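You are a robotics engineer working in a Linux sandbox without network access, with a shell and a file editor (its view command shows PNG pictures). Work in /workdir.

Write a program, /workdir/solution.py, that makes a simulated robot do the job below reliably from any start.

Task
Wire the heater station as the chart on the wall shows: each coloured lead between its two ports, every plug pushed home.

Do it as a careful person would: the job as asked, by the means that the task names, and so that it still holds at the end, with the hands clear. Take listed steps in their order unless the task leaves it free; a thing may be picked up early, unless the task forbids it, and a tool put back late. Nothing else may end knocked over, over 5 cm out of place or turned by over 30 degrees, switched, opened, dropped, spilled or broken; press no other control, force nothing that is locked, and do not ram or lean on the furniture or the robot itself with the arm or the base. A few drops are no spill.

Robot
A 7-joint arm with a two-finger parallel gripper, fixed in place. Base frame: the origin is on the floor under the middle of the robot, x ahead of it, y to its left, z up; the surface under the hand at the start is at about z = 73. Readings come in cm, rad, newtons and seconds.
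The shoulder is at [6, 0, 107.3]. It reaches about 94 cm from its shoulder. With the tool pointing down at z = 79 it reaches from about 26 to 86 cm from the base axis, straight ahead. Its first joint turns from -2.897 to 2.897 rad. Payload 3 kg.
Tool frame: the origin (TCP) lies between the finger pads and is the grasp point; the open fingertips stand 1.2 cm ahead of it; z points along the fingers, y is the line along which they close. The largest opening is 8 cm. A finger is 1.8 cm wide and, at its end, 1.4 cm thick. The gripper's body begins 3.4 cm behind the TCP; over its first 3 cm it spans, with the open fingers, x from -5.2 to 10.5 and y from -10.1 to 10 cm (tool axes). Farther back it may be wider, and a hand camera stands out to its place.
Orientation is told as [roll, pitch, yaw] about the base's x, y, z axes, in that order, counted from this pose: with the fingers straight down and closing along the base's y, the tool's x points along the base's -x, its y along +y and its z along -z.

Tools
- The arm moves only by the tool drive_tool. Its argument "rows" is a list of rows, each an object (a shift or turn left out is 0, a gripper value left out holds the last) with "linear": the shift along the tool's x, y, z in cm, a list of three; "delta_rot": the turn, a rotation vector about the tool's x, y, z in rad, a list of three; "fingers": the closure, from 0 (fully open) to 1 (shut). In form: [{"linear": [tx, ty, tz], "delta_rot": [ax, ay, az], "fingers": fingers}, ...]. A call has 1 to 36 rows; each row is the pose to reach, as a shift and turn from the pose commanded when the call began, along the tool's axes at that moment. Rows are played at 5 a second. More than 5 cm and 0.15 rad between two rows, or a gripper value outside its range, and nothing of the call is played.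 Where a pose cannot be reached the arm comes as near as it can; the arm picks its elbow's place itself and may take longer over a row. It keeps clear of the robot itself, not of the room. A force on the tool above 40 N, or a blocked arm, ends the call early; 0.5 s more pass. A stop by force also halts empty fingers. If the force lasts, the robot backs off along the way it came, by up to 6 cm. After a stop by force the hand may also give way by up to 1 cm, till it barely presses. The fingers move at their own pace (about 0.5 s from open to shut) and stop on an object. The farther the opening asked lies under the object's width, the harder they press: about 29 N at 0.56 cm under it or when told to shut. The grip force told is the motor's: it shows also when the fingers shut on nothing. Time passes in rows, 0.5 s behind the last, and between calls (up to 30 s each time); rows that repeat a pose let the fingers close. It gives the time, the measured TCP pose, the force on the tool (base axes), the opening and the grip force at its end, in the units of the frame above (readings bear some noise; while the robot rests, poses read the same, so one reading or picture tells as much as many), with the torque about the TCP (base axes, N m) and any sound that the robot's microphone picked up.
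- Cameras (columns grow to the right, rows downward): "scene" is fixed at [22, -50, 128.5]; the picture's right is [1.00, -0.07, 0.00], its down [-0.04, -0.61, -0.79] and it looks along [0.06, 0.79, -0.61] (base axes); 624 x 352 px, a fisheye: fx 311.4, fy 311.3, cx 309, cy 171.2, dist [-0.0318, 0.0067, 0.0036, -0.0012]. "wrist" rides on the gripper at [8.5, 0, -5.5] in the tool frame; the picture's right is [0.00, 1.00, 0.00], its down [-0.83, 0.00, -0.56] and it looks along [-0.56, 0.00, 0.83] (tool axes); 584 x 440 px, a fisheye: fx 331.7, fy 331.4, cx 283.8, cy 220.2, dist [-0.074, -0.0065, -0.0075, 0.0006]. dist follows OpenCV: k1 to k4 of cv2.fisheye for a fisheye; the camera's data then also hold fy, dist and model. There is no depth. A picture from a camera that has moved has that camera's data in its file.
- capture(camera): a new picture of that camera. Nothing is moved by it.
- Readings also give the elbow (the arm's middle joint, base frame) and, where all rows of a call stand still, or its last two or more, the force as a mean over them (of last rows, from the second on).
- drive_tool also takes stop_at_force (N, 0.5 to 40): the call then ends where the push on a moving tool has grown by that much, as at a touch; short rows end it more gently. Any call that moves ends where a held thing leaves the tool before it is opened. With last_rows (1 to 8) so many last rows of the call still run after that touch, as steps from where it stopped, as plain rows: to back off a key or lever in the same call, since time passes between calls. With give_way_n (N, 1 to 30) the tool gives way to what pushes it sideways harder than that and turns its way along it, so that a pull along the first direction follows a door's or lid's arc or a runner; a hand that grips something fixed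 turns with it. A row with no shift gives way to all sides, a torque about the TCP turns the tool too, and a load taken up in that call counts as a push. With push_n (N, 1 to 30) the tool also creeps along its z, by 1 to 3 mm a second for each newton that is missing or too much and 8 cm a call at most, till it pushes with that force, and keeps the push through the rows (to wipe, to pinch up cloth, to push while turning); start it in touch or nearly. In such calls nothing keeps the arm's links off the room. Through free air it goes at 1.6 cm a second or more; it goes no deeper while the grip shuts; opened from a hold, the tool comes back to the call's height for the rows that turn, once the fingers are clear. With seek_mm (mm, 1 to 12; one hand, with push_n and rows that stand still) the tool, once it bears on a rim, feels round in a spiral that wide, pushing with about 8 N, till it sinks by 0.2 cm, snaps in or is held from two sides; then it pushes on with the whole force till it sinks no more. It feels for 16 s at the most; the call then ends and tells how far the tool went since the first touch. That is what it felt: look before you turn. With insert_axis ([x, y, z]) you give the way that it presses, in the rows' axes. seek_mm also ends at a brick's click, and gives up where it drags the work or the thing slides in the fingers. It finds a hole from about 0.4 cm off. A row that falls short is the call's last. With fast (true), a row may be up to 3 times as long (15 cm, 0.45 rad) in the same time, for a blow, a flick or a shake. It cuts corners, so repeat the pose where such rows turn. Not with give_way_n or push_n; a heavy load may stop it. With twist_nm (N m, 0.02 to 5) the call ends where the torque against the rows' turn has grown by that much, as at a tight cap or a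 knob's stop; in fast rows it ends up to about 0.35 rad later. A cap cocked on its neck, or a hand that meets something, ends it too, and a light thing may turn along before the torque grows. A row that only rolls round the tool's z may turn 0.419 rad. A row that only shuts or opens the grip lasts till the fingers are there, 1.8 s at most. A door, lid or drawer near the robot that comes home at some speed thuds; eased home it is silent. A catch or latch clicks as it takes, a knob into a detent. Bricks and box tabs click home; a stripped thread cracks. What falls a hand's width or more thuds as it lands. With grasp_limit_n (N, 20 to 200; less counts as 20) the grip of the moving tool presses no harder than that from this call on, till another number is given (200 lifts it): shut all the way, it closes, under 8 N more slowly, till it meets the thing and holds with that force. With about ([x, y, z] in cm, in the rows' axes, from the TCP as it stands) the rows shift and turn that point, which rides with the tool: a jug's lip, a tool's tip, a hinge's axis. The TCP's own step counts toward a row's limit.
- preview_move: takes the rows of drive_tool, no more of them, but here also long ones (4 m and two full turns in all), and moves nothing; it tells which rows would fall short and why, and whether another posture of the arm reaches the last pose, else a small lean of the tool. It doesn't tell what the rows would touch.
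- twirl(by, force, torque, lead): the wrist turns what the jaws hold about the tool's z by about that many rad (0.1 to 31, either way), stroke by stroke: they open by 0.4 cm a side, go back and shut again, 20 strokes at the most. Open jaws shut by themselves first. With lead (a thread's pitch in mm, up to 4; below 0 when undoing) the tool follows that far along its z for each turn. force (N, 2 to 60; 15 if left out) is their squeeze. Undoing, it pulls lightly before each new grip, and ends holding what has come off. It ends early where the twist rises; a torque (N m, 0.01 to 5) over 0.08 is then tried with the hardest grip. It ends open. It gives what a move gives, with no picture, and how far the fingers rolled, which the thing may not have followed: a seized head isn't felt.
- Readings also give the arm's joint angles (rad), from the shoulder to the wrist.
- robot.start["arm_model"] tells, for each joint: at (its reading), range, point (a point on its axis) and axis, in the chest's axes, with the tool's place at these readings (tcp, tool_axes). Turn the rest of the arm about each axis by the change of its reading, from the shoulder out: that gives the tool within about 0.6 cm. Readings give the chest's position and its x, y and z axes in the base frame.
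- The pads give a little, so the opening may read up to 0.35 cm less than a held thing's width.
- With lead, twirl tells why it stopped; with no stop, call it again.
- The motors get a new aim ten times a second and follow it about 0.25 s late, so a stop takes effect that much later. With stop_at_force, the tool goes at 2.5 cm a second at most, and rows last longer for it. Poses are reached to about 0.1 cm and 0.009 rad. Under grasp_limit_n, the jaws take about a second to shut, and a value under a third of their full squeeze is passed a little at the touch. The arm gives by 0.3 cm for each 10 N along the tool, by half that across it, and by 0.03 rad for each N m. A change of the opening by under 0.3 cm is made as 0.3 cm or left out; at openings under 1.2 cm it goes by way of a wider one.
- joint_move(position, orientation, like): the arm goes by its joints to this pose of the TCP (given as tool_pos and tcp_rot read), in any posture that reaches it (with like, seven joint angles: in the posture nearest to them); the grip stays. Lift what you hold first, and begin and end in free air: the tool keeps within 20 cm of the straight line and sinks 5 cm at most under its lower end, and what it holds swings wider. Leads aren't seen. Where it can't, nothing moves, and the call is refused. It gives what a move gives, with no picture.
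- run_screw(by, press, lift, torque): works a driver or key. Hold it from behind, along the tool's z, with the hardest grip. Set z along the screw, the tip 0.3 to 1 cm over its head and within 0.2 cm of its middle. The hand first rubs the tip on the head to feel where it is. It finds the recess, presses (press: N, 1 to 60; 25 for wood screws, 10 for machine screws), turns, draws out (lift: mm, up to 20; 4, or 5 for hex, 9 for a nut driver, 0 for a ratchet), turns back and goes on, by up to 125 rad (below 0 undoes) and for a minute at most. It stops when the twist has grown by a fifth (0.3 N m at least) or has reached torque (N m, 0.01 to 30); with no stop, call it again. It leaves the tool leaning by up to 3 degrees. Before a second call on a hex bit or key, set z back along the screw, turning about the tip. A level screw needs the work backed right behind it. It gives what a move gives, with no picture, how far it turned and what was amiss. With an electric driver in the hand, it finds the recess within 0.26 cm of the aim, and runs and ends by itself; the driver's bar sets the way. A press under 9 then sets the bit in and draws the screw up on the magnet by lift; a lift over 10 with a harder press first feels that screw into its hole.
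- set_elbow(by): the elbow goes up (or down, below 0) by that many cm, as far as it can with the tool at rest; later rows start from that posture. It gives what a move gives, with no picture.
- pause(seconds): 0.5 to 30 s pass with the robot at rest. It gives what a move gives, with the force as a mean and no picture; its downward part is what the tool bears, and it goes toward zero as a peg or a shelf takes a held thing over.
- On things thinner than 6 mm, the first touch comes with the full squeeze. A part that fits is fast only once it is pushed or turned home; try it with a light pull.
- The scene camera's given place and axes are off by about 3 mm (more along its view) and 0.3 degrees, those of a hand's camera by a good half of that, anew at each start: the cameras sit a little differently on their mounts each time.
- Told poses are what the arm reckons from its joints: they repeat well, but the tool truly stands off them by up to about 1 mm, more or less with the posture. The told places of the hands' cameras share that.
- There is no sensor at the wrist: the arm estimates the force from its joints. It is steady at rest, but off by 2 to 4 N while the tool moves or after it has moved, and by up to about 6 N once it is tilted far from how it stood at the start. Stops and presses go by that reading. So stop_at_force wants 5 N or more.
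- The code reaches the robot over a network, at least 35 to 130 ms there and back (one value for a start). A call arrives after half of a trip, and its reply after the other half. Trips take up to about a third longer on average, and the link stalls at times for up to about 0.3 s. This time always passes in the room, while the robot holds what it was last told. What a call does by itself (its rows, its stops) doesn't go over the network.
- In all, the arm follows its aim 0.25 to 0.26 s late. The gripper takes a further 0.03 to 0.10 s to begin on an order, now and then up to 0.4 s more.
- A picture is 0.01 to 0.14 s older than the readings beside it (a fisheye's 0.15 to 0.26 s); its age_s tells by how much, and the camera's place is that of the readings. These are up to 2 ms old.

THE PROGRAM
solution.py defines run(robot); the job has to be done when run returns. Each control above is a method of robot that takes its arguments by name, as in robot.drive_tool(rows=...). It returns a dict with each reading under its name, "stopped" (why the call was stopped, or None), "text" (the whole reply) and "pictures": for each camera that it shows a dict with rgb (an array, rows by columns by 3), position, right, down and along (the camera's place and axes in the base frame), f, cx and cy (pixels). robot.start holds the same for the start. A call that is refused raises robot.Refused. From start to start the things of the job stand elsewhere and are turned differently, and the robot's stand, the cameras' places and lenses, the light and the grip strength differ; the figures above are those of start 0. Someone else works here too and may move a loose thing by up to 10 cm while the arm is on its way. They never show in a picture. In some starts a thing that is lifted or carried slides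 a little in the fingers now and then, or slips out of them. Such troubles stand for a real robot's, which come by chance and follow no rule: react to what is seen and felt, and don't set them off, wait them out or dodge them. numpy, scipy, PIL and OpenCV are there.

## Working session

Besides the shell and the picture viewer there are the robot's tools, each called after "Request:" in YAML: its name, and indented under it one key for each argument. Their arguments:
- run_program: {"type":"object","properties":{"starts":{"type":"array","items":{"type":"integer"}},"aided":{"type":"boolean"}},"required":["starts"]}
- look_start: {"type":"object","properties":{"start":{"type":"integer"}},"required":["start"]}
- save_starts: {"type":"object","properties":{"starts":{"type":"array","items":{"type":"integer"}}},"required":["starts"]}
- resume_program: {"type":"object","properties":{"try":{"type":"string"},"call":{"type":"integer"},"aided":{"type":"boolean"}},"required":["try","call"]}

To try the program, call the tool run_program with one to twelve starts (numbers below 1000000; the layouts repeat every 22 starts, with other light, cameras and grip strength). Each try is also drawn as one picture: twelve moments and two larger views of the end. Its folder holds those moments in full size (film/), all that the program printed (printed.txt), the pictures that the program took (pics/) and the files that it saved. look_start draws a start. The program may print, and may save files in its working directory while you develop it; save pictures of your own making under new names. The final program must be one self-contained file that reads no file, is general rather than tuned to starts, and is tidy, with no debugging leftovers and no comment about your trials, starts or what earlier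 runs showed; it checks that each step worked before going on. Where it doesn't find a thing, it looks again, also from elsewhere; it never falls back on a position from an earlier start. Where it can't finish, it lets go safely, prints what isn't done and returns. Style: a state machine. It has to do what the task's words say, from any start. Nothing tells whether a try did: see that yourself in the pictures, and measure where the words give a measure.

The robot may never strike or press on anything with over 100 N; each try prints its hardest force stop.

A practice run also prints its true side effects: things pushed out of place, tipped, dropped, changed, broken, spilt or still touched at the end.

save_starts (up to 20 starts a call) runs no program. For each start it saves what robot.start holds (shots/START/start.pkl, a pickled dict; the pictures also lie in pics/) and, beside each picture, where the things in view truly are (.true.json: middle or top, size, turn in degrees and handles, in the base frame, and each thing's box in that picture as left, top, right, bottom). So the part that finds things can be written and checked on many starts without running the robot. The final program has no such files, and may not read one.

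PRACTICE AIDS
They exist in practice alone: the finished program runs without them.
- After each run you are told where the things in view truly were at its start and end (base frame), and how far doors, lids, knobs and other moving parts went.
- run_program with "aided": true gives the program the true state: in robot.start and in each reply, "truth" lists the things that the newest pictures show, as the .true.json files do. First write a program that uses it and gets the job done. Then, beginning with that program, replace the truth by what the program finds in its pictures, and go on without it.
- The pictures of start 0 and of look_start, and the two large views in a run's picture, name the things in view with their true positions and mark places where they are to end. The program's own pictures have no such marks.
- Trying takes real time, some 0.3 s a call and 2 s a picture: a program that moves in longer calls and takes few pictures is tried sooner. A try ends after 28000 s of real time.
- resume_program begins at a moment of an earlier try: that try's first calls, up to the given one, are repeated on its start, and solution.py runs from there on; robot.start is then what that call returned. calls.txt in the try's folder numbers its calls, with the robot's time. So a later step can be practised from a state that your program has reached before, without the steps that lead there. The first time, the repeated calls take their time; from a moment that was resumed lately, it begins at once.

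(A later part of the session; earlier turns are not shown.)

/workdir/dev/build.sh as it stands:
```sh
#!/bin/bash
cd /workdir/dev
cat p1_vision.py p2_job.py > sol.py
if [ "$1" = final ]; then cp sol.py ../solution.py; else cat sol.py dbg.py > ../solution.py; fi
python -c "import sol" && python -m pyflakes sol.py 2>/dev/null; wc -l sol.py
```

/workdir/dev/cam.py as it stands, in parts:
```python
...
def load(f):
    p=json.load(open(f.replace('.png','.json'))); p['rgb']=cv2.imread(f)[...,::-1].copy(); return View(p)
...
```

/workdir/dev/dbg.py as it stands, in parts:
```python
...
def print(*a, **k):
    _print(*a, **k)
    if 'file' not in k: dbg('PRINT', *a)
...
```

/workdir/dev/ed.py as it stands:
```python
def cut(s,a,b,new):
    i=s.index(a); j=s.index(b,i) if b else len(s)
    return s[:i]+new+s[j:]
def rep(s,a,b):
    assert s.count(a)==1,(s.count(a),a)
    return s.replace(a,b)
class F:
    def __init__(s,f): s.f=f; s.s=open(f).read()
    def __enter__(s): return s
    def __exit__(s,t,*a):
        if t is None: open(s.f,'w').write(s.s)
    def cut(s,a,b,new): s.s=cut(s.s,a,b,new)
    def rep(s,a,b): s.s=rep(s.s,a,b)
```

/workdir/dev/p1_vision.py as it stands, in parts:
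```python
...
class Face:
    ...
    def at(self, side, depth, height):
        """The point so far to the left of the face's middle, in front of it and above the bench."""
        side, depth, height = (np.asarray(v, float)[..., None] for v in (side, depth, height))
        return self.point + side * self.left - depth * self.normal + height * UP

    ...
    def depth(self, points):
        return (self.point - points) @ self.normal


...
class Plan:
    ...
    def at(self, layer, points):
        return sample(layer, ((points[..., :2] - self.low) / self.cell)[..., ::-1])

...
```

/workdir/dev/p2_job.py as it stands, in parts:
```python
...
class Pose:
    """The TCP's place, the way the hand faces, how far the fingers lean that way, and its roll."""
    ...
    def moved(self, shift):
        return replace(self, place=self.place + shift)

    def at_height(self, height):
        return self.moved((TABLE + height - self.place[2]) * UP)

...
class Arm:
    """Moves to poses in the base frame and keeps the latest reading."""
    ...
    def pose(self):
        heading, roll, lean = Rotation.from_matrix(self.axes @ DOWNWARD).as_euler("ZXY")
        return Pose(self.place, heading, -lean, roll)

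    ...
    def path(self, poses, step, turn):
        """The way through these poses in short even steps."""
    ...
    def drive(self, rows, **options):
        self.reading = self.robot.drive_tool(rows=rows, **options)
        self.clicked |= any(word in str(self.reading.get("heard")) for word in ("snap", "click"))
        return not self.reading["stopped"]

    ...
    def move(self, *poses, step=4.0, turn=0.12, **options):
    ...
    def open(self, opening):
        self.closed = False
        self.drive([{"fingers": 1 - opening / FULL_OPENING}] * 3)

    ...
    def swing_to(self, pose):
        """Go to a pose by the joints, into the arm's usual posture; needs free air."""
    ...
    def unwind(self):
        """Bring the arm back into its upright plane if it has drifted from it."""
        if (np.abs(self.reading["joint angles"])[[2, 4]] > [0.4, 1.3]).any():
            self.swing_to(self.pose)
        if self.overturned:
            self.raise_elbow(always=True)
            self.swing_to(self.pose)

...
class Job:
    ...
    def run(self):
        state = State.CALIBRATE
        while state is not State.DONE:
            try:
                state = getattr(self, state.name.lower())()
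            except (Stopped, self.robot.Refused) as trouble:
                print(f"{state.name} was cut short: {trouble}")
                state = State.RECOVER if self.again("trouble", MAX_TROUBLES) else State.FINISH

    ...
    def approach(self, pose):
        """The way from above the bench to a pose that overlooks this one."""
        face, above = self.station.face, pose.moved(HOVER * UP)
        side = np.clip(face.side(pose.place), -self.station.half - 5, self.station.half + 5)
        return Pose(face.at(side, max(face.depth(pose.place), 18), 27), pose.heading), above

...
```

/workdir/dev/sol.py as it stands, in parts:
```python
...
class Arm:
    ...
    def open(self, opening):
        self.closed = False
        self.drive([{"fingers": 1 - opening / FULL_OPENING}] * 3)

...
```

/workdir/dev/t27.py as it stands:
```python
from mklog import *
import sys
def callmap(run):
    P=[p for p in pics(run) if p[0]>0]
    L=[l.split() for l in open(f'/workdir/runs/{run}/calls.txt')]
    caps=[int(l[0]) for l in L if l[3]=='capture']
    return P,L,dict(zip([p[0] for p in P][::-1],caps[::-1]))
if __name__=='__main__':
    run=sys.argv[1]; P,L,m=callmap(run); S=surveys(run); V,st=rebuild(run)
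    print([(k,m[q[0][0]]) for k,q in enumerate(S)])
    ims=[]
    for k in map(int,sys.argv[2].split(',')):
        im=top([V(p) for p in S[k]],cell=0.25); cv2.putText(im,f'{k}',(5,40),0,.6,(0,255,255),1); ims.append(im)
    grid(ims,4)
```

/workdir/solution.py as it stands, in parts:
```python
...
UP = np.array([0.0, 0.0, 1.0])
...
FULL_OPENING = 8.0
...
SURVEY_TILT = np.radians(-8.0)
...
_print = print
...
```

Request:
run_program:
  starts: [2348,2418,2279,2394,1126,2325,2246,1195,1265,1341,2451,2200]

```text
start 2348: the program ran to its end; ended at 1601 s after 885 calls; force stops 0; side effects: none; picture: runs/031_start2348/film.png
truly, at the start (base frame, cm): red lead middle [62.7, -31.6, 73.3]; red plug middle [65.3, -18.1, 73.8], turned -23.0 degrees; red plug middle [69.7, -19.8, 73.8], turned -88.0 degrees; yellow lead middle [52.8, -36.2, 73.3]; yellow plug middle [47.4, -27.2, 73.6], turned -57.0 degrees; yellow plug middle [52.0, -25.7, 73.6], turned -123.0 degrees; blue lead middle [62.4, 9.2, 73.3]; blue plug middle [68.4, -3.2, 73.8], turned -113.0 degrees; blue plug middle [72.2, -0.4, 73.8], turned 18.0 degrees; green lead middle [55.4, 25.9, 73.3]; green plug middle [50.1, 16.8, 73.6], turned -140.0 degrees; green plug middle [54.7, 15.4, 73.6], turned -152.0 degrees; white lead middle [54.9, -13.8, 73.3]; white plug middle [58.8, -29.2, 73.7], turned -114.0 degrees; white plug middle [63.4, -27.1, 73.8], turned 128.0 degrees
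truly, at the end (base frame, cm): red lead middle [67.3, 12.9, 74.6]; red plug middle [79.3, 23.9, 77.2], turned -93.0 degrees; red plug middle [79.3, 1.6, 77.2], turned 91.0 degrees; yellow lead middle [68.8, 12.9, 75.5]; yellow plug middle [78.5, 17.9, 77.2], turned 90.0 degrees; yellow plug middle [78.5, 6.8, 77.2], turned 90.0 degrees; blue lead middle [67.4, -20.0, 74.6]; blue plug middle [79.3, -31.1, 77.2], turned -90.0 degrees; blue plug middle [79.3, -8.8, 77.2], turned 115.0 degrees; green lead middle [68.8, -19.7, 75.0]; green plug middle [78.5, -25.1, 77.2], turned 84.0 degrees; green plug middle [78.5, -14.0, 77.2], turned -86.0 degrees; white lead middle [67.8, -23.6, 74.8]; white plug middle [78.3, -3.6, 77.2], turned 87.0 degrees; white plug middle [78.3, -42.1, 77.2], turned -90.0 degrees
truly, parts that move: brown mailer left inner wall turns from 90 (shut) to 0 (open) degrees: 0 at the start, 0 to 0 on the way, 0 at the end; brown mailer left back ear turns from 90 (shut) to 0 (open) degrees: 0 at the start, 0 to 0 on the way, 0 at the end; brown mailer left wall top turns from 90 (shut) to 0 (open) degrees: 0 at the start, 0 to 0 on the way, 0 at the end; brown mailer left front ear turns from 90 (shut) to 0 (open) degrees: -0 at the start, -0 to -0 on the way, -0 at the end
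The chart shows, from left to right: red, yellow, yellow, red, white, blue, green, green, blue, white
All leads are wired as the chart shows.

start 2418: the program ran to its end; ended at 1749 s after 968 calls; force stops 0; side effects: none; picture: runs/031_start2418/film.png
truly, at the start (base frame, cm): red lead middle [77.3, -17.3, 73.3]; red plug middle [72.9, -5.3, 73.8], turned 22.0 degrees; red plug middle [77.2, -3.2, 73.8], turned -114.0 degrees; yellow lead middle [61.5, -36.4, 73.3]; yellow plug middle [56.5, -27.1, 73.6], turned -47.0 degrees; yellow plug middle [61.1, -25.8, 73.6], turned -137.0 degrees; blue lead middle [74.9, 22.8, 73.3]; blue plug middle [71.9, 9.7, 73.8], turned -175.0 degrees; blue plug middle [76.6, 9.0, 73.8], turned -13.0 degrees; green lead middle [65.4, 31.3, 73.3]; green plug middle [57.3, 24.5, 73.6], turned -174.0 degrees; green plug middle [61.2, 21.6, 73.6], turned 178.0 degrees; white lead middle [55.1, 8.9, 73.3]; white plug middle [55.5, -6.9, 73.7], turned -152.0 degrees; white plug middle [60.2, -6.1, 73.7], turned 2.0 degrees
truly, at the end (base frame, cm): red lead middle [67.7, 21.2, 75.4]; red plug middle [79.3, 11.6, 77.2], turned 89.0 degrees; red plug middle [79.3, 33.9, 77.2], turned 88.0 degrees; yellow lead middle [68.8, 22.2, 75.1]; yellow plug middle [78.5, 27.9, 77.2], turned 97.0 degrees; yellow plug middle [78.5, 16.8, 77.2], turned 98.0 degrees; blue lead middle [69.6, -10.0, 75.5]; blue plug middle [79.3, 1.2, 77.2], turned 87.0 degrees; blue plug middle [79.3, -21.1, 77.2], turned -90.0 degrees; green lead middle [68.8, -9.8, 75.0]; green plug middle [78.5, -15.1, 77.2], turned -88.0 degrees; green plug middle [78.5, -4.0, 77.2], turned -82.0 degrees; white lead middle [66.8, -13.0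, 74.5]; white plug middle [78.3, -32.1, 77.2], turned 50.0 degrees; white plug middle [78.3, 6.4, 77.2], turned -73.0 degrees
truly, parts that move: brown mailer left inner wall turns from 90 (shut) to 0 (open) degrees: 0 at the start, 0 to 0 on the way, 0 at the end
The chart shows, from left to right: red, yellow, yellow, red, white, blue, green, green, blue, white
All leads are wired as the chart shows.

start 2279: the program ran to its end; ended at 1243 s after 710 calls; force stops 0; side effects: none; picture: runs/031_start2279/film.png
truly, at the start (base frame, cm): red lead middle [69.7, -31.7, 73.3]; red plug middle [65.1, -18.6, 73.8], turned 0.0 degrees; red plug middle [69.8, -17.8, 73.8], turned -25.0 degrees; yellow lead middle [53.8, -40.3, 73.3]; yellow plug middle [54.1, -29.7, 73.6], turned -77.0 degrees; yellow plug middle [58.8, -30.9, 73.6], turned -168.0 degrees; blue lead middle [61.7, 10.0, 73.3]; blue plug middle [67.1, -2.7, 73.8], turned -103.0 degrees; blue plug middle [71.1, -0.1, 73.8], turned 3.0 degrees; green lead middle [45.3, 20.0, 73.3]; green plug middle [48.3, 9.8, 73.6], turned -92.0 degrees; green plug middle [52.5, 12.2, 73.6], turned -23.0 degrees; white lead middle [55.7, -0.4, 73.3]; white plug middle [55.3, -16.5, 73.7], turned -147.0 degrees; white plug middle [59.7, -14.6, 73.7], turned 18.0 degrees
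truly, at the end (base frame, cm): red lead middle [67.5, 13.4, 75.2]; red plug middle [79.3, 1.6, 77.2], turned -104.0 degrees; red plug middle [79.3, 23.9, 77.2], turned -89.0 degrees; yellow lead middle [68.7, 12.3, 75.1]; yellow plug middle [78.5, 17.9, 77.2], turned 89.0 degrees; yellow plug middle [78.5, 6.8, 77.2], turned 148.0 degrees; blue lead middle [67.3, -20.2, 74.8]; blue plug middle [79.3, -31.1, 77.2], turned -89.0 degrees; blue plug middle [79.3, -8.8, 77.2], turned -91.0 degrees; green lead middle [75.1, -17.7, 74.8]; green plug middle [78.5, -14.0, 77.2], turned 89.0 degrees; green plug middle [78.5, -25.1, 77.2], turned 87.0 degrees; white lead middle [66.7, -22.3, 74.7]; white plug middle [78.3, -42.1, 77.2], turned 89.0 degrees; white plug middle [78.3, -3.6, 77.2], turned -88.0 degrees
truly, parts that move: brown mailer left inner wall turns from 90 (shut) to 0 (open) degrees: 0 at the start, 0 to 0 on the way, 0 at the end
The chart shows, from left to right: red, yellow, yellow, red, white, blue, green, green, blue, white
All leads are wired as the chart shows.

start 2394: the program ran to its end; ended at 1488 s after 848 calls; force stops 0; side effects: none; picture: runs/031_start2394/film.png
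truly, at the start (base frame, cm): red lead middle [67.7, -33.8, 73.3]; red plug middle [69.7, -19.8, 73.8], turned -32.0 degrees; red plug middle [73.9, -22.1, 73.8], turned -83.0 degrees; yellow lead middle [57.1, -48.8, 73.3]; yellow plug middle [58.5, -38.3, 73.6], turned -91.0 degrees; yellow plug middle [63.0, -40.0, 73.6], turned 176.0 degrees; blue lead middle [76.4, 12.3, 73.3]; blue plug middle [71.5, -0.1, 73.8], turned 176.0 degrees; blue plug middle [76.0, -1.7, 73.8], turned -24.0 degrees; green lead middle [64.5, 29.6, 73.3]; green plug middle [57.4, 21.7, 73.6], turned -166.0 degrees; green plug middle [61.6, 19.4, 73.6], turned -174.0 degrees; white lead middle [58.8, -2.8, 73.3]; white plug middle [59.8, -18.6, 73.7], turned -149.0 degrees; white plug middle [64.5, -17.6, 73.7], turned 5.0 degrees
truly, at the end (base frame, cm): red lead middle [67.4, 6.8, 74.8]; red plug middle [79.3, 18.9, 77.2], turned 88.0 degrees; red plug middle [79.3, -3.4, 77.2], turned 89.0 degrees; yellow lead middle [68.8, 7.2, 75.2]; yellow plug middle [78.5, 12.9, 77.2], turned 81.0 degrees; yellow plug middle [78.5, 1.8, 77.2], turned 93.0 degrees; blue lead middle [67.4, -24.5, 75.2]; blue plug middle [79.3, -13.8, 77.2], turned 89.0 degrees; blue plug middle [79.3, -36.1, 77.2], turned -91.0 degrees; green lead middle [68.8, -24.8, 75.0]; green plug middle [78.5, -30.1, 77.2], turned -89.0 degrees; green plug middle [78.5, -19.0, 77.2], turned -90.0 degrees; white lead middle [67.8, -28.2, 74.9]; white plug middle [78.3, -8.6, 77.2], turned -90.0 degrees; white plug middle [78.3, -47.1, 77.2], turned -99.0 degrees
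truly, parts that move: brown mailer left inner wall turns from 90 (shut) to 0 (open) degrees: 0 at the start, 0 to 0 on the way, 0 at the end
The chart shows, from left to right: red, yellow, yellow, red, white, blue, green, green, blue, white
All leads are wired as the chart shows.

start 1126: the program ran to its end; ended at 1482 s after 819 calls; force stops 0; side effects: none; picture: runs/031_start1126/film.png
truly, at the start (base frame, cm): red lead middle [72.8, -28.7, 73.3]; red plug middle [69.8, -15.3, 73.8], turned -7.0 degrees; red plug middle [74.6, -15.0, 73.8], turned -32.0 degrees; yellow lead middle [59.3, -43.4, 73.3]; yellow plug middle [52.5, -35.3, 73.6], turned -35.0 degrees; yellow plug middle [56.7, -33.1, 73.6], turned -125.0 degrees; blue lead middle [63.8, 15.5, 73.3]; blue plug middle [66.0, 1.9, 73.8], turned -108.0 degrees; blue plug middle [70.5, 3.4, 73.8], turned -143.0 degrees; green lead middle [60.8, 19.6, 73.6]; green plug middle [52.5, 14.0, 73.6], turned 154.0 degrees; green plug middle [56.5, 9.1, 73.7], turned -11.0 degrees; white lead middle [56.7, -0.3, 73.3]; white plug middle [50.3, -15.1, 73.7], turned -165.0 degrees; white plug middle [55.0, -14.8, 73.7], turned -1.0 degrees
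truly, at the end (base frame, cm): red lead middle [67.4, 7.7, 75.1]; red plug middle [79.3, -3.4, 77.2], turned -90.0 degrees; red plug middle [79.3, 18.9, 77.2], turned -90.0 degrees; yellow lead middle [68.8, 7.3, 75.1]; yellow plug middle [78.5, 12.9, 77.2], turned 93.0 degrees; yellow plug middle [78.5, 1.8, 77.2], turned 91.0 degrees; blue lead middle [69.6, -22.8, 76.5]; blue plug middle [79.3, -13.8, 77.2], turned 97.0 degrees; blue plug middle [79.3, -36.1, 77.2], turned 89.0 degrees; green lead middle [69.0, -24.3, 74.7]; green plug middle [78.5, -30.1, 77.2], turned -88.0 degrees; green plug middle [78.5, -19.0, 77.2], turned 88.0 degrees; white lead middle [68.2, -26.9, 74.5]; white plug middle [78.3, -8.6, 77.2], turned -92.0 degrees; white plug middle [78.3, -47.1, 77.2], turned -89.0 degrees
truly, parts that move: brown mailer left inner wall turns from 90 (shut) to 0 (open) degrees: 0 at the start, 0 to 0 on the way, 0 at the end
The chart shows, from left to right: red, yellow, yellow, red, white, blue, green, green, blue, white
All leads are wired as the chart shows.

start 2325: the program ran to its end; ended at 1735 s after 975 calls; force stops 0; side effects: none; picture: runs/031_start2325/film.png
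truly, at the start (base frame, cm): red lead middle [74.0, -20.3, 73.3]; red plug middle [72.8, -6.5, 73.8], turned -14.0 degrees; red plug middle [77.6, -6.9, 73.8], turned -39.0 degrees; yellow lead middle [53.9, -18.7, 73.3]; yellow plug middle [46.1, -11.5, 73.6], turned -28.0 degrees; yellow plug middle [50.1, -8.8, 73.6], turned -118.0 degrees; blue lead middle [76.7, 31.4, 73.3]; blue plug middle [72.8, 18.5, 73.8], turned -179.0 degrees; blue plug middle [77.4, 17.4, 73.8], turned -18.0 degrees; green lead middle [57.7, 33.4, 73.3]; green plug middle [53.4, 23.7, 73.6], turned -149.0 degrees; green plug middle [58.1, 22.8, 73.6], turned -156.0 degrees; white lead middle [46.3, 16.7, 73.3]; white plug middle [46.9, 0.9, 73.7], turned -151.0 degrees; white plug middle [51.6, 1.8, 73.7], turned 3.0 degrees
truly, at the end (base frame, cm): red lead middle [73.4, 23.8, 75.9]; red plug middle [79.3, 33.9, 77.2], turned -89.0 degrees; red plug middle [79.3, 11.6, 77.2], turned 90.0 degrees; yellow lead middle [70.9, 25.2, 75.6]; yellow plug middle [78.5, 16.8, 77.2], turned 91.0 degrees; yellow plug middle [78.5, 27.9, 77.2], turned -90.0 degrees; blue lead middle [73.6, -9.0, 76.4]; blue plug middle [79.3, 1.2, 77.2], turned -90.0 degrees; blue plug middle [79.3, -21.1, 77.2], turned -90.0 degrees; green lead middle [68.8, -9.7, 75.0]; green plug middle [78.5, -15.1, 77.2], turned -90.0 degrees; green plug middle [78.5, -4.0, 77.2], turned -87.0 degrees; white lead middle [66.7, -13.0, 74.6]; white plug middle [78.3, -32.1, 77.2], turned 86.0 degrees; white plug middle [78.3, 6.4, 77.2], turned -89.0 degrees
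truly, parts that move: brown mailer left inner wall turns from 90 (shut) to 0 (open) degrees: 0 at the start, 0 to 0 on the way, 0 at the end; brown mailer left wall top turns from 90 (shut) to 0 (open) degrees: 0 at the start, 0 to 0 on the way, 0 at the end; brown mailer left outer wall turns from 90 (shut) to 0 (open) degrees: 0 at the start, 0 to 0 on the way, 0 at the end; brown mailer left front ear turns from 90 (shut) to 0 (open) degrees: -0 at the start, -0 to -0 on the way, -0 at the end
The chart shows, from left to right: red, yellow, yellow, red, white, blue, green, green, blue, white
LAY_ASIDE was cut short: stopped in row 3: the held thing left the tool; the commanded pose is now the measured one
The blue lead is not as it was seen from above.
The blue lead is not as it was seen from above.
All leads are wired as the chart shows.

start 2246: the program ran to its end; ended at 889 s after 560 calls; force stops 0; side effects: none; picture: runs/031_start2246/film.png
truly, at the start (base frame, cm): red lead middle [77.2, -31.0, 73.3]; red plug middle [71.9, -19.9, 73.8], turned 32.0 degrees; red plug middle [75.7, -17.1, 73.8], turned -63.0 degrees; yellow lead middle [59.0, -50.6, 73.3]; yellow plug middle [63.0, -40.8, 73.6], turned -97.0 degrees; yellow plug middle [66.9, -43.5, 73.6], turned 172.0 degrees; blue lead middle [74.6, 11.5, 73.4]; blue plug middle [67.9, -0.3, 73.8], turned -38.0 degrees; blue plug middle [72.3, -2.1, 73.8], turned -33.0 degrees; green lead middle [68.1, 19.6, 73.3]; green plug middle [65.0, 9.5, 73.6], turned -127.0 degrees; green plug middle [69.8, 9.2, 73.6], turned -83.0 degrees; white lead middle [52.6, -0.4, 73.3]; white plug middle [53.4, -16.2, 73.7], turned -150.0 degrees; white plug middle [58.1, -15.2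, 73.7], turned 4.0 degrees
truly, at the end (base frame, cm): red lead middle [31.5, -0.4, 73.7]; red plug middle [40.7, 5.9, 73.8], turned -59.0 degrees; red plug middle [42.9, 9.1, 73.8], turned -64.0 degrees; yellow lead middle [75.1, 14.2, 74.8]; yellow plug middle [78.5, 6.8, 77.2], turned 95.0 degrees; yellow plug middle [78.5, 17.9, 77.2], turned -100.0 degrees; blue lead middle [67.2, -20.5, 74.8]; blue plug middle [79.3, -31.1, 77.2], turned -90.0 degrees; blue plug middle [79.3, -8.8, 77.2], turned 84.0 degrees; green lead middle [68.7, -19.7, 75.1]; green plug middle [78.5, -14.0, 77.2], turned -88.0 degrees; white lead middle [52.6, -0.4, 73.3]; white plug middle [53.4, -16.2, 73.7], turned -163.0 degrees; white plug middle [58.1, -15.2, 73.7], turned -44.0 degrees
truly, parts that move: brown mailer left inner wall turns from 90 (shut) to 0 (open) degrees: 0 at the start, 0 to 0 on the way, 0 at the end; brown mailer left wall top turns from 90 (shut) to 0 (open) degrees: 0 at the start, 0 to 0 on the way, 0 at the end; brown mailer left outer wall turns from 90 (shut) to 0 (open) degrees: 0 at the start, 0 to 0 on the way, 0 at the end; brown mailer left front ear turns from 90 (shut) to 0 (open) degrees: -0 at the start, -0 to -0 on the way, -0 at the end
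as cut short: -0.0024999999999999467 is not a number from 0 to 1
RECOVER was cut short: -0.0024999999999999467 is not a number from 0 to 1
RECOVER was cut short: -0.0024999999999999467 is not a number from 0 to 1
RECOVER was cut short: -0.0024999999999999467 is not a number from 0 to 1
RECOVER was cut short: -0.0024999999999999467 is not a number from 0 to 1
RECOVER was cut short: -0.0024999999999999467 is not a number from 0 to 1
RECOVER was cut short: -0.0024999999999999467 is not a number from 0 to 1
RECOVER was cut short: -0.0024999999999999467 is not a number from 0 to 1
RECOVER was cut short: -0.0024999999999999467 is not a number from 0 to 1
RECOVER was cut short: -0.0024999999999999467 is not a number from 0 to 1
RECOVER was cut short: -0.0024999999999999467 is not a number from 0 to 1
RECOVER was cut short: -0.0024999999999999467 is not a number from 0 to 1
RECOVER was cut short: -0.0024999999999999467 is not a number from 0 to 1
RECOVER was cut short: -0.0024999999999999467 is not a number from 0 to 1
RECOVER was cut short: -0.0024999999999999467 is not a number from 0 to 1
RECOVER was cut short: -0.0024999999999999467 is not a number from 0 to 1
RECOVER was cut short: -0.0024999999999999467 is not a number from 0 to 1
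RECOVER was cut short: -0.0024999999999999467 is not a number from 0 to 1
RECOVER was cut short: -0.0024999999999999467 is not a number from 0 to 1
RECOVER was cut short: -0.0024999999999999467 is not a number from 0 to 1
RECOVER was cut short: -0.0024999999999999467 is not a number from 0 to 1
RECOVER was cut short: -0.0024999999999999467 is not a number from 0 to 1
RECOVER was cut short: -0.0024999999999999467 is not a number from 0 to 1
RECOVER was cut short: -0.0024999999999999467 is not a number from 0 to 1
RECOVER was cut short: -0.0024999999999999467 is not a number from 0 to 1
RECOVER was cut short: -0.0024999999999999467 is not a number from 0 to 1
RECOVER was cut short: -0.0024999999999999467 is not a number from 0 to 1
RECOVER was cut short: -0.0024999999999999467 is not a number from 0 to 1
RECOVER was cut short: -0.0024999999999999467 is not a number from 0 to 1
RECOVER was cut short: -0.0024999999999999467 is not a number from 0 to 1
RECOVER was cut short: -0.0024999999999999467 is not a number from 0 to 1
Not done: the red plug is not home in port 1 from the left; the red plug is not home in port 4 from the left; the white plug is not home in port 5 from the left; the white plug is not home in port 10 from the left.

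start 1195: the program ran to its end; ended at 1551 s after 889 calls; force stops 1, the hardest at 40 N; side effects: none; picture: runs/031_start1195/film.png
truly, at the start (base frame, cm): red lead middle [77.4, -33.9, 73.3]; red plug middle [72.6, -22.6, 73.8], turned 30.0 degrees; red plug middle [76.5, -19.9, 73.8], turned -128.0 degrees; yellow lead middle [49.8, -32.9, 73.3]; yellow plug middle [51.2, -22.5, 73.6], turned -84.0 degrees; yellow plug middle [55.7, -24.2, 73.6], turned -174.0 degrees; blue lead middle [68.4, 6.2, 73.4]; blue plug middle [67.6, -7.5, 73.8], turned -174.0 degrees; blue plug middle [72.4, -7.0, 73.8], turned -172.0 degrees; green lead middle [66.7, 36.5, 73.3]; green plug middle [60.0, 28.3, 73.6], turned -164.0 degrees; green plug middle [64.2, 26.2, 73.6], turned -172.0 degrees; white lead middle [62.8, 7.0, 73.4]; white plug middle [50.7, -3.3, 73.7], turned -40.0 degrees; white plug middle [54.6, -6.3, 73.7], turned -37.0 degrees
truly, at the end (base frame, cm): red lead middle [67.6, 15.7, 75.9]; red plug middle [79.3, 6.6, 77.2], turned -90.0 degrees; red plug middle [79.3, 28.9, 77.2], turned -89.0 degrees; yellow lead middle [68.8, 17.2, 75.2]; yellow plug middle [78.5, 22.9, 77.2], turned 86.0 degrees; yellow plug middle [78.5, 11.8, 77.2], turned 91.0 degrees; blue lead middle [67.3, -15.2, 74.7]; blue plug middle [79.3, -26.1, 77.2], turned -90.0 degrees; blue plug middle [79.3, -3.8, 77.2], turned -89.0 degrees; green lead middle [68.9, -14.8, 75.3]; green plug middle [78.5, -20.1, 77.2], turned 84.0 degrees; green plug middle [78.5, -9.0, 77.2], turned 90.0 degrees; white lead middle [66.7, -18.0, 74.6]; white plug middle [78.3, -37.1, 77.2], turned -85.0 degrees; white plug middle [78.3, 1.4, 77.2], turned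 150.0 degrees
truly, parts that move: brown mailer left inner wall turns from 90 (shut) to 0 (open) degrees: 0 at the start, 0 to 0 on the way, 0 at the end; brown mailer left wall top turns from 90 (shut) to 0 (open) degrees: 0 at the start, 0 to 0 on the way, 0 at the end; brown mailer left outer wall turns from 90 (shut) to 0 (open) degrees: 0 at the start, 0 to 0 on the way, 0 at the end; brown mailer left back ear turns from 90 (shut) to 0 (open) degrees: 0 at the start, 0 to 0 on the way, 0 at the end
The chart shows, from left to right: red, yellow, yellow, red, white, blue, green, green, blue, white
All leads are wired as the chart shows.

start 1265: the program ran to its end; ended at 1563 s after 881 calls; force stops 0; side effects: none; picture: runs/031_start1265/film.png
truly, at the start (base frame, cm): red lead middle [70.3, -32.0, 73.3]; red plug middle [70.7, -18.1, 73.8], turned -37.0 degrees; red plug middle [74.7, -20.6, 73.8], turned -159.0 degrees; yellow lead middle [65.7, -41.0, 73.3]; yellow plug middle [59.2, -32.7, 73.6], turned -45.0 degrees; yellow plug middle [63.5, -30.6, 73.6], turned -125.0 degrees; blue lead middle [66.0, 13.5, 73.3]; blue plug middle [68.3, -0.4, 73.8], turned -133.0 degrees; blue plug middle [72.2, 2.3, 73.8], turned 29.0 degrees; green lead middle [59.9, 21.8, 73.3]; green plug middle [58.4, 11.3, 73.6], turned -116.0 degrees; green plug middle [63.1, 11.7, 73.6], turned -108.0 degrees; white lead middle [52.2, 0.0, 73.3]; white plug middle [58.5, -14.5, 73.7], turned -130.0 degrees; white plug middle [62.5, -11.9, 73.7], turned 25.0 degrees
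truly, at the end (base frame, cm): red lead middle [67.7, 13.5, 74.7]; red plug middle [79.3, 1.6, 77.2], turned 91.0 degrees; red plug middle [79.3, 23.9, 77.2], turned -89.0 degrees; yellow lead middle [75.5, 14.4, 75.5]; yellow plug middle [78.5, 6.8, 77.2], turned -92.0 degrees; yellow plug middle [78.5, 17.9, 77.2], turned 90.0 degrees; blue lead middle [69.8, -19.1, 75.3]; blue plug middle [79.3, -31.1, 77.2], turned -90.0 degrees; blue plug middle [79.3, -8.8, 77.2], turned -89.0 degrees; green lead middle [68.8, -19.7, 75.0]; green plug middle [78.5, -25.1, 77.2], turned -86.0 degrees; green plug middle [78.5, -14.0, 77.2], turned -87.0 degrees; white lead middle [66.9, -22.6, 74.3]; white plug middle [78.3, -42.0, 77.2], turned -84.0 degrees; white plug middle [78.3, -3.6, 77.2], turned 96.0 degrees
truly, parts that move: brown mailer left inner wall turns from 90 (shut) to 0 (open) degrees: 0 at the start, 0 to 0 on the way, 0 at the end; brown mailer left back ear turns from 90 (shut) to 0 (open) degrees: 0 at the start, 0 to 0 on the way, 0 at the end; brown mailer left wall top turns from 90 (shut) to 0 (open) degrees: 0 at the start, 0 to 0 on the way, 0 at the end; brown mailer left front ear turns from 90 (shut) to 0 (open) degrees: -0 at the start, -0 to -0 on the way, -0 at the end
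The chart shows, from left to right: red, yellow, yellow, red, white, blue, green, green, blue, white
All leads are wired as the chart shows.

start 1341: the program ran to its end; ended at 1280 s after 747 calls; force stops 0; side effects: none; picture: runs/031_start1341/film.png
truly, at the start (base frame, cm): red lead middle [64.6, -29.1, 73.3]; red plug middle [65.7, -15.3, 73.8], turned -24.0 degrees; red plug middle [70.3, -16.5, 73.8], turned -48.0 degrees; yellow lead middle [48.1, -41.8, 73.3]; yellow plug middle [46.0, -31.5, 73.6], turned -64.0 degrees; yellow plug middle [50.8, -31.6, 73.6], turned -154.0 degrees; blue lead middle [69.6, 14.3, 73.4]; blue plug middle [73.6, 0.7, 73.8], turned -158.0 degrees; blue plug middle [77.6, 3.6, 73.8], turned -153.0 degrees; green lead middle [61.6, 20.9, 73.4]; green plug middle [53.8, 13.6, 73.6], turned -33.0 degrees; green plug middle [58.0, 11.1, 73.6], turned -34.0 degrees; white lead middle [51.3, -2.1, 73.3]; white plug middle [50.2, -17.9, 73.7], turned -137.0 degrees; white plug middle [55.0, -17.5, 73.7], turned -9.0 degrees
truly, at the end (base frame, cm): red lead middle [67.3, 7.6, 74.7]; red plug middle [79.3, 18.9, 77.2], turned -89.0 degrees; red plug middle [79.3, -3.4, 77.2], turned 90.0 degrees; yellow lead middle [68.8, 7.2, 75.2]; yellow plug middle [78.5, 12.9, 77.2], turned 87.0 degrees; yellow plug middle [78.5, 1.8, 77.2], turned -92.0 degrees; blue lead middle [69.8, -22.4, 75.1]; blue plug middle [79.3, -13.8, 77.2], turned 90.0 degrees; blue plug middle [79.3, -36.1, 77.2], turned -89.0 degrees; green lead middle [68.8, -24.3, 74.9]; green plug middle [78.5, -30.1, 77.2], turned -90.0 degrees; green plug middle [78.5, -19.0, 77.2], turned -69.0 degrees; white lead middle [66.8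, -28.1, 74.5]; white plug middle [78.3, -47.1, 77.2], turned -87.0 degrees; white plug middle [78.3, -8.6, 77.2], turned 103.0 degrees
truly, parts that move: brown mailer left inner wall turns from 90 (shut) to 0 (open) degrees: 0 at the start, 0 to 0 on the way, 0 at the end
The chart shows, from left to right: red, yellow, yellow, red, white, blue, green, green, blue, white
All leads are wired as the chart shows.

start 2451: the program ran to its end; ended at 1383 s after 805 calls; force stops 0; side effects: none; picture: runs/031_start2451/film.png
truly, at the start (base frame, cm): red lead middle [71.0, -27.2, 73.3]; red plug middle [72.4, -13.4, 73.8], turned -26.0 degrees; red plug middle [77.0, -14.8, 73.8], turned -50.0 degrees; yellow lead middle [56.8, -48.1, 73.3]; yellow plug middle [60.5, -38.2, 73.6], turned -96.0 degrees; yellow plug middle [64.5, -40.9, 73.6], turned 174.0 degrees; blue lead middle [67.0, 14.3, 73.3]; blue plug middle [69.2, 0.7, 73.8], turned -130.0 degrees; blue plug middle [73.7, 2.3, 73.8], turned 2.0 degrees; green lead middle [45.5, 24.2, 73.3]; green plug middle [50.1, 14.6, 73.6], turned -99.0 degrees; green plug middle [53.8, 17.6, 73.6], turned -107.0 degrees; white lead middle [45.0, 3.5, 73.3]; white plug middle [47.4, -12.1, 73.7], turned -144.0 degrees; white plug middle [51.9, -10.6, 73.7], turned 10.0 degrees
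truly, at the end (base frame, cm): red lead middle [72.2, 14.3, 75.0]; red plug middle [79.3, 23.9, 77.2], turned -73.0 degrees; red plug middle [79.3, 1.6, 77.2], turned -90.0 degrees; yellow lead middle [75.2, 14.1, 75.5]; yellow plug middle [78.5, 17.9, 77.2], turned 91.0 degrees; blue lead middle [69.3, -19.1, 74.9]; blue plug middle [79.3, -31.1, 77.2], turned -90.0 degrees; blue plug middle [79.3, -8.8, 77.2], turned -90.0 degrees; green lead middle [69.3, -18.6, 76.0]; green plug middle [78.5, -25.1, 77.2], turned 89.0 degrees; white lead middle [67.8, -23.3, 74.5]; white plug middle [78.3, -3.6, 77.2], turned 87.0 degrees; white plug middle [78.3, -42.1, 77.2], turned -94.0 degrees
truly, parts that move: brown mailer left inner wall turns from 90 (shut) to 0 (open) degrees: 0 at the start, 0 to 0 on the way, 0 at the end; brown mailer left wall top turns from 90 (shut) to 0 (open) degrees: 0 at the start, 0 to 0 on the way, 0 at the end; brown mailer left outer wall turns from 90 (shut) to 0 (open) degrees: 0 at the start, 0 to 0 on the way, 0 at the end; brown mailer left front ear turns from 90 (shut) to 0 (open) degrees: -0 at the start, -0 to -0 on the way, -0 at the end
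The chart shows, from left to right: red, yellow, yellow, red, white, blue, green, green, blue, white
All leads are wired as the chart shows.

start 2200: the program ran to its end; ended at 1234 s after 715 calls; force stops 0; side effects: none; picture: runs/031_start2200/film.png
truly, at the start (base frame, cm): red lead middle [76.4, -14.3, 73.3]; red plug middle [73.3, -0.9, 73.8], turned -3.0 degrees; red plug middle [78.1, -0.5, 73.8], turned -155.0 degrees; yellow lead middle [61.3, -36.3, 73.3]; yellow plug middle [59.1, -26.0, 73.6], turned -64.0 degrees; yellow plug middle [63.9, -26.1, 73.6], turned -154.0 degrees; blue lead middle [71.2, 23.2, 73.3]; blue plug middle [74.0, 9.7, 73.8], turned -127.0 degrees; blue plug middle [78.4, 11.5, 73.8], turned 17.0 degrees; green lead middle [63.4, 45.3, 73.3]; green plug middle [67.8, 35.7, 73.6], turned -100.0 degrees; green plug middle [71.6, 38.7, 73.6], turned -107.0 degrees; white lead middle [48.9, 0.4, 73.3]; white plug middle [54.1, -14.5, 73.7], turned -134.0 degrees; white plug middle [58.3, -12.3, 73.7], turned 20.0 degrees
truly, at the end (base frame, cm): red lead middle [67.2, 22.8, 74.9]; red plug middle [79.3, 33.9, 77.2], turned 177.0 degrees; red plug middle [79.3, 11.6, 77.2], turned -90.0 degrees; yellow lead middle [75.1, 24.3, 74.9]; yellow plug middle [78.5, 16.8, 77.2], turned 93.0 degrees; yellow plug middle [78.5, 27.9, 77.2], turned -94.0 degrees; blue lead middle [67.4, -9.4, 75.3]; blue plug middle [79.3, 1.2, 77.2], turned -90.0 degrees; blue plug middle [79.3, -21.1, 77.2], turned -132.0 degrees; green lead middle [68.7, -9.6, 75.2]; green plug middle [78.5, -15.1, 77.2], turned -59.0 degrees; green plug middle [78.5, -4.0, 77.2], turned -93.0 degrees; white lead middle [66.7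, -12.8, 74.5]; white plug middle [78.3, -32.1, 77.2], turned 86.0 degrees; white plug middle [78.3, 6.4, 77.2], turned -77.0 degrees
truly, parts that move: brown mailer left inner wall turns from 90 (shut) to 0 (open) degrees: 0 at the start, 0 to 0 on the way, 0 at the end
The chart shows, from left to right: red, yellow, yellow, red, white, blue, green, green, blue, white
All leads are wired as the chart shows.
```

```bash
cd /workdir/dev; python summ.py 031 | cut -c1-260 | grep -v "^$" | awk '/^==/{print; next} /!|STOP|IDLE|HEARD|gap@|NOSNAP|END/{print}' | cut -c1-260; grep -n -B12 -m1 "cut short" /workdir/runs/031_start2246/dbg.txt | cut -c1-300
```

```text
== 031_start1126
756 white plug 50,-2 h122 c0.0 >4 p20/20 F17* !818 All leads are wired as the chart shows. END 1482s
== 031_start1195
281 red cord-back 76,-43 h-4 c17.4 >aside STOP@300
818 white plug 55,7 h120 c0.0 >4 p20/21 F17* !889 All leads are wired as the chart shows. END 1551s
== 031_start1265
810 white plug 54,4 h118 c0.0 >4 p21/22 F18* !881 All leads are wired as the chart shows. END 1563s
== 031_start1341
682 white plug 53,-4 h102 c0.0 >4 p21/20 F19* !747 All leads are wired as the chart shows. END 1280s
== 031_start2200
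651 white plug 52,12 h103 c0.0 >4 p19/20 F15* !715 All leads are wired as the chart shows. END 1234s
== 031_start2246
517 red cord 33,-3 h64 c15.3 >aside !519 GRASP was cut short: the arm fell short of its aim !519 RECOVER was cut short: -0.0024999999999999467 is not a number fr !519 RECOVER was cut short: -0.0024999999999999467 is not a number fr !519 RECOVER was cut short: 
== 031_start2279
642 white plug 53,1 h120 c0.0 >4 p19/20 F15* !710 All leads are wired as the chart shows. END 1243s
== 031_start2325
55 red cord-back 72,-30 h-11 c14.8 >aside STOP@75 !75 LAY_ASIDE was cut short: stopped in row 3: the held thing left t
509 blue cord-back 58,-34 h-96 c14.7 >aside STOP@533
727 blue plug 52,-18 h127 c1.0 >5 !730 The blue lead is not as it was seen from above.
743 blue plug 52,-18 h127 c0.8 >5 !748 The blue lead is not as it was seen from above.
914 white plug 55,12 h98 c0.0 >4 p20/20 F21* !975 All leads are wired as the chart shows. END 1735s
== 031_start2348
822 white plug 50,1 h105 c0.0 >4 p20/21 F20* !885 All leads are wired as the chart shows. END 1601s
== 031_start2394
785 white plug 48,-3 h108 c0.0 >4 p19/20 F20* !848 All leads are wired as the chart shows. END 1488s
== 031_start2418
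321 green plug 48,-31 h-97 c0.0 >7 p18/32 F28 NOSNAP gap@372 0.54/0.88 gap@374 0.52/0.80 gap@376 0.56/0.86 F30 NOSNAP gap@397 0.41/0.88 gap@399 0.43/0.86 gap@401 0.47/0.84 F21*
905 white plug 55,12 h98 c0.0 >4 p20/20 F22* !968 All leads are wired as the chart shows. END 1749s
== 031_start2451
732 white plug 49,2 h108 c0.0 >4 p19/20 F19* !797 All leads are wired as the chart shows. END 1383s
170-[485 842s] CARRY -> AIM  cpu 0.0
171-[487 845s]    fit_held_plug yellow centre [-0.22  0.    1.05] exp [-0.27  0.    1.14] pitch 20.2 exp 20.2 share 1.00
172-[489 847s] AIM -> PUSH  cpu 0.1
173-[498 859s]     drive_tool stopped: None heard: snap [77.56, 18.0, 77.98] [-12.1, 2.2, 1.0] 1.18 [0.374, 0.888, -0.136, 1.637, -0.009, 0.29, 0.311]
174-[500 862s] PUSH -> RELEASE 1.91:0* 1.61:1 1.36:1 1.10:4 0.81:2 0.62:9 0.53:13 0.26:15 0.07:14* 0.06:21* 0.06:12* lat [3.21 2.79] cpu 0.0
175-[502 865s] RELEASE -> CHECK_PORT  cpu 0.0
176-[504 867s]    fit_seated_plug yellow gap 0.07 share 0.86
177-[504 867s] CHECK_PORT -> SURVEY  cpu 0.1
178-[514 880s]     set_elbow stopped: None heard: None [51.74, -45.39, 105.03] [1.9, 1.1, -0.4] 8.02 [-0.394, 0.401, -0.429, 1.599, 0.065, 1.271, -0.824]
179-[515 881s]     pause stopped: None heard: None [51.74, -45.38, 105.04] [1.6, 1.0, -0.4] 8.02 [-0.394, 0.4, -0.429, 1.6, 0.066, 1.271, -0.826]
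180-[516 881s]    look_over_bench red:(42 9 h17 s1.6),(40 5 h28 s1.6) white:(53 -16 h-77 s1.6),(58 -15 h-78 s1.6)
181-[517 881s] SURVEY -> GRASP red cord fwd=True [33.06 -3.35 74.51] h 64 cost 15.3 o 2.8 port None cpu 1.3
182:[519 887s] PRINT GRASP was cut short: the arm fell short of its aim
```

```bash
cd /workdir/dev; python summ.py 031_start2246 | cut -c1-160; python - <<'E'
import pickle
d=pickle.load(open('/workdir/runs/031_start2246/log.pkl','rb'))
for r in d['log'][514:520]:
    c=r['call']; print(r['n'],c[0],len(c[1].get('rows',[])),r.get('tool_pos'),r.get('tcp_rot'),r.get('joint angles'),r['text'][:500].replace('\n',' ') if c[0]!='capture' else '')
E
python t27.py 031_start2246 0,1,2,3,4,5,6,7,8,9,10,11 2>&1 | tail -2; for r in 1195:300 2325:533; do grep -n "^\[${r#*:} " /workdir/runs/031_start${r%:*}/dbg.txt | cut -c1-400; done
```

```text
== 031_start2246
67 blue plug-back 68,0 h68 c4.4 >aside
105 red cord-back 76,-41 h-0 c17.1 >aside
142 green plug 65,10 h-93 c2.1 >7 p19/20 F17*
198 green plug 69,-4 h63 c2.1 >6 p19/20 F17*
251 blue plug 49,-46 h-85 c0.0 >8 p19/20 F22*
309 blue plug-back 43,-43 h0 c-7.0 >aside
344 blue plug 48,-10 h147 c1.1 >5 p22/23 F24*
407 yellow plug 62,-41 h55 c0.0 >2 p19/20 F17*
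461 yellow plug 47,17 h173 c0.0 >1 p20/20 F21*
517 red cord 33,-3 h64 c15.3 >aside !519 GRASP was cut short: the arm fell short of its aim !519 RECOVER was cut short: -0.0024999999999999467 is not a number f
515 pause 0 [51.74, -45.38, 105.04] [-0.002, 0.138, 0.002] [-0.394, 0.4, -0.429, 1.6, 0.066, 1.271, -0.826] time: 881.1 tool_pos: [51.74, -45.38, 105.04] tcp_rot: [-0.002, 0.138, 0.002] force: [1.6, 1.0, -0.4] mean force: [1.76, 1.02, -0.24] ft_torque: [-0.09, 0.18, -0.03] grip_width: 8.02 grasp_force: 0.0 joint angles: [-0.394, 0.4, -0.429, 1.6, 0.066, 1.271, -0.826] elbow: [22.4, -10.59, 133.5] chest position: [-0.01, 0.01, 107.29] chest axes: [[1.0, 0.0, 0.0], [0.0, 1.0, 0.0], [0.0, 0.0, 1.0]]
516 capture 0 None None None 
517 preview_move 5 None None None every row is in reach
518 drive_tool 12 [33.08, -3.25, 100.03] [0.002, -0.351, 1.115] [-0.363, -0.899, 0.065, 3.033, 0.475, 1.011, -1.693] time: 886.0 tool_pos: [33.08, -3.25, 100.03] tcp_rot: [0.002, -0.351, 1.115] force: [2.4, 0.5, 0.9] ft_torque: [-0.16, 0.25, 0.22] grip_width: 8.02 grasp_force: 0.2 joint angles: [-0.363, -0.899, 0.065, 3.033, 0.475, 1.011, -1.693] elbow: [-12.11, 7.5, 133.4] joints allow a turn about the tool's z of: [0.873, -1.92] chest position: [-0.01, 0.01, 107.29] chest axes: [[1.0, 0.0, 0.0], [0.0, 1.0, -0.0001], [0.0, 0.0001, 1.0]]
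519 drive_tool 7 [33.19, -3.32, 98.48] [0.0, -0.348, 1.116] [-0.599, -0.888, 0.339, 3.032, 0.712, 1.065, -1.878] time: 886.9 tool_pos: [33.19, -3.32, 98.48] tcp_rot: [0.0, -0.348, 1.116] force: [3.3, -0.9, 0.2] ft_torque: [-0.15, 0.35, 0.22] grip_width: 8.02 grasp_force: 0.0 joint angles: [-0.599, -0.888, 0.339, 3.032, 0.712, 1.065, -1.878] elbow: [-8.69, 13.32, 133.31] out of reach, approached as far as the arm can: row 1 (row 1: the arm would meet the robot's body; short by 1.8 cm and 0.0 rad) joints allow a turn about the tool's z of: [0.0, -1.745] chest position: [-0.01, 0.02, 107.29] chest axes: [[1.0
                          ~^^^
IndexError: list index out of range
106:[300 519s]     drive_tool stopped: stopped in row 1: the force on the tool passed its limit at 40 N (the readings are from after the stop); the commanded pose is now the measured one heard: None [76.14, -43.08, 74.55] [0.5, -1.7, 0.9] 0.18 [-0.433, 1.239, -0.19, 1.07, 0.677, 0.496, -0.84]
107:[300 519s] GRASP -> LAY_ASIDE w 0.18 fz 0 1 1 0 0 -0 cpu 0.3
108:[300 519s]    lane [47.22 43.49 37.56 -1.8 ]
177:[533 997s]     drive_tool stopped: stopped in row 10: the force on the tool changed by as much as was asked; the commanded pose now lies on the row's line, as far along as the tool got heard: None [36.8, -37.21, 75.56] [-1.2, 0.5, 2.9] 0.19 [-0.265, 0.681, -0.646, 2.164, 0.869, 0.901, -3.039]
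```

```bash
cd /workdir/dev; python - <<'E'
from ed import F
with F('p2_job.py') as f:
    f.rep("""        self.drive([{"fingers": 1 - opening / FULL_OPENING}] * 3)""","""        self.drive([{"fingers": max(1 - opening / FULL_OPENING, 0.0)}] * 3)""")
E
./build.sh; cat >> ../solution.py <<'E'

def run(robot):
    arm=Arm(robot)
    for hd,x,y in ((64,33.06,-3.35),(64,35,-3.35),(64,37,-3.35),(90,33,-3),(0,37,0),(0,40,0),(150,33,0),(-90,33,0)):
        arm.swing_to(Pose(np.array([51.74,-45.38,105.04]),0.0,SURVEY_TILT))
        p=Pose(np.array([x,y,74.51]),np.radians(hd))
        high=p.at_height(27); above=p.moved(12*UP); far=Pose(np.array([max(x,42),y,100.0]),p.heading)
        res=[]
        for first in (high,far):
          for step in (25,8,4):
            rows=arm.rows(arm.path([first,above,p],step,0.6)); t=robot.preview_move(rows=rows[:36])["text"]
            res.append('fall short' not in t)
        ok=[]
        for first in (high,far):
            arm.swing_to(Pose(np.array([51.74,-45.38,105.04]),0.0,SURVEY_TILT))
            try:
                arm.move(first); arm.unwind(); arm.move(above); arm.move(p.moved(6*UP)); ok.append(True)
            except Stopped: ok.append(False)
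            j=arm.reading['joint angles']
            arm.move(Pose(np.array([48,y,100.]),p.heading)); ok.append(j[3])
        _print(hd,x,res,ok)
E
```

```text
1690 sol.py
```

Request:
run_program:
  starts: [2246]

```text
start 2246: the program ran to its end; ended at 199 s after 139 calls; force stops 0; side effects: none; picture: runs/032_start2246/film.png
truly, at the start (base frame, cm): red lead middle [77.2, -31.0, 73.3]; red plug middle [71.9, -19.9, 73.8], turned 32.0 degrees; red plug middle [75.7, -17.1, 73.8], turned -63.0 degrees; yellow lead middle [59.0, -50.6, 73.3]; yellow plug middle [63.0, -40.8, 73.6], turned -97.0 degrees; yellow plug middle [66.9, -43.5, 73.6], turned 172.0 degrees; blue lead middle [74.6, 11.5, 73.4]; blue plug middle [67.9, -0.3, 73.8], turned -38.0 degrees; blue plug middle [72.3, -2.1, 73.8], turned -33.0 degrees; green lead middle [68.1, 19.6, 73.3]; green plug middle [65.0, 9.5, 73.6], turned -127.0 degrees; green plug middle [69.8, 9.2, 73.6], turned -83.0 degrees; white lead middle [52.6, -0.4, 73.3]; white plug middle [53.4, -16.2, 73.7], turned -150.0 degrees; white plug middle [58.1, -15.2, 73.7], turned 4.0 degrees
truly, at the end (base frame, cm): red lead middle [77.2, -31.0, 73.3]; red plug middle [71.9, -19.9, 73.8], turned 32.0 degrees; red plug middle [75.7, -17.1, 73.8], turned -63.0 degrees; yellow lead middle [59.0, -50.6, 73.3]; yellow plug middle [63.0, -40.8, 73.6], turned -97.0 degrees; yellow plug middle [66.9, -43.5, 73.6], turned 172.0 degrees; blue lead middle [74.6, 11.5, 73.4]; blue plug middle [67.9, -0.3, 73.8], turned -38.0 degrees; blue plug middle [72.3, -2.1, 73.8], turned -33.0 degrees; green lead middle [68.1, 19.6, 73.3]; green plug middle [65.0, 9.5, 73.6], turned -127.0 degrees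; green plug middle [69.8, 9.2, 73.6], turned -83.0 degrees; white lead middle [52.6, -0.4, 73.3]; white plug middle [53.4, -16.2, 73.7], turned -150.0 degrees; white plug middle [58.1, -15.2, 73.7], turned 4.0 degrees
64 33.06 [True, True, True, True, True, True] [False, 3.032, True, 2.976]
64 35 [True, True, True, True, True, True] [True, 2.92, True, 2.916]
64 37 [True, True, True, True, True, True] [True, 2.868, True, 2.869]
90 33 [True, True, True, True, True, True] [True, 2.964, True, 2.964]
0 37 [False, False, False, True, True, True] [False, 3.033, True, 2.855]
0 40 [True, True, True, True, True, True] [True, 2.726, True, 2.63]
150 33 [True, True, True, True, True, True] [True, 2.901, True, 2.902]
-90 33 [True, True, True, True, True, True] [False, 3.033, True, 2.929]
```

```bash
cd /workdir/dev; python - <<'E'
from ed import F
with F('p2_job.py') as f:
    f.rep("return Pose(face.at(side, max(face.depth(pose.place), 18), 27), pose.heading), above","return Pose(face.at(side, np.clip(face.depth(pose.place), 18, 37), 27), pose.heading), above")
    f.rep("except (Stopped, self.robot.Refused) as trouble:","except (Stopped, self.robot.Refused, ValueError) as trouble:")
E
./build.sh final; python lint.py; cp p1_vision.py p1_v33.bak; cp p2_job.py p2_v33.bak; cp ../solution.py final_033.py
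```

```text
1690 sol.py
unused local __init__ {'layer'}
120
```

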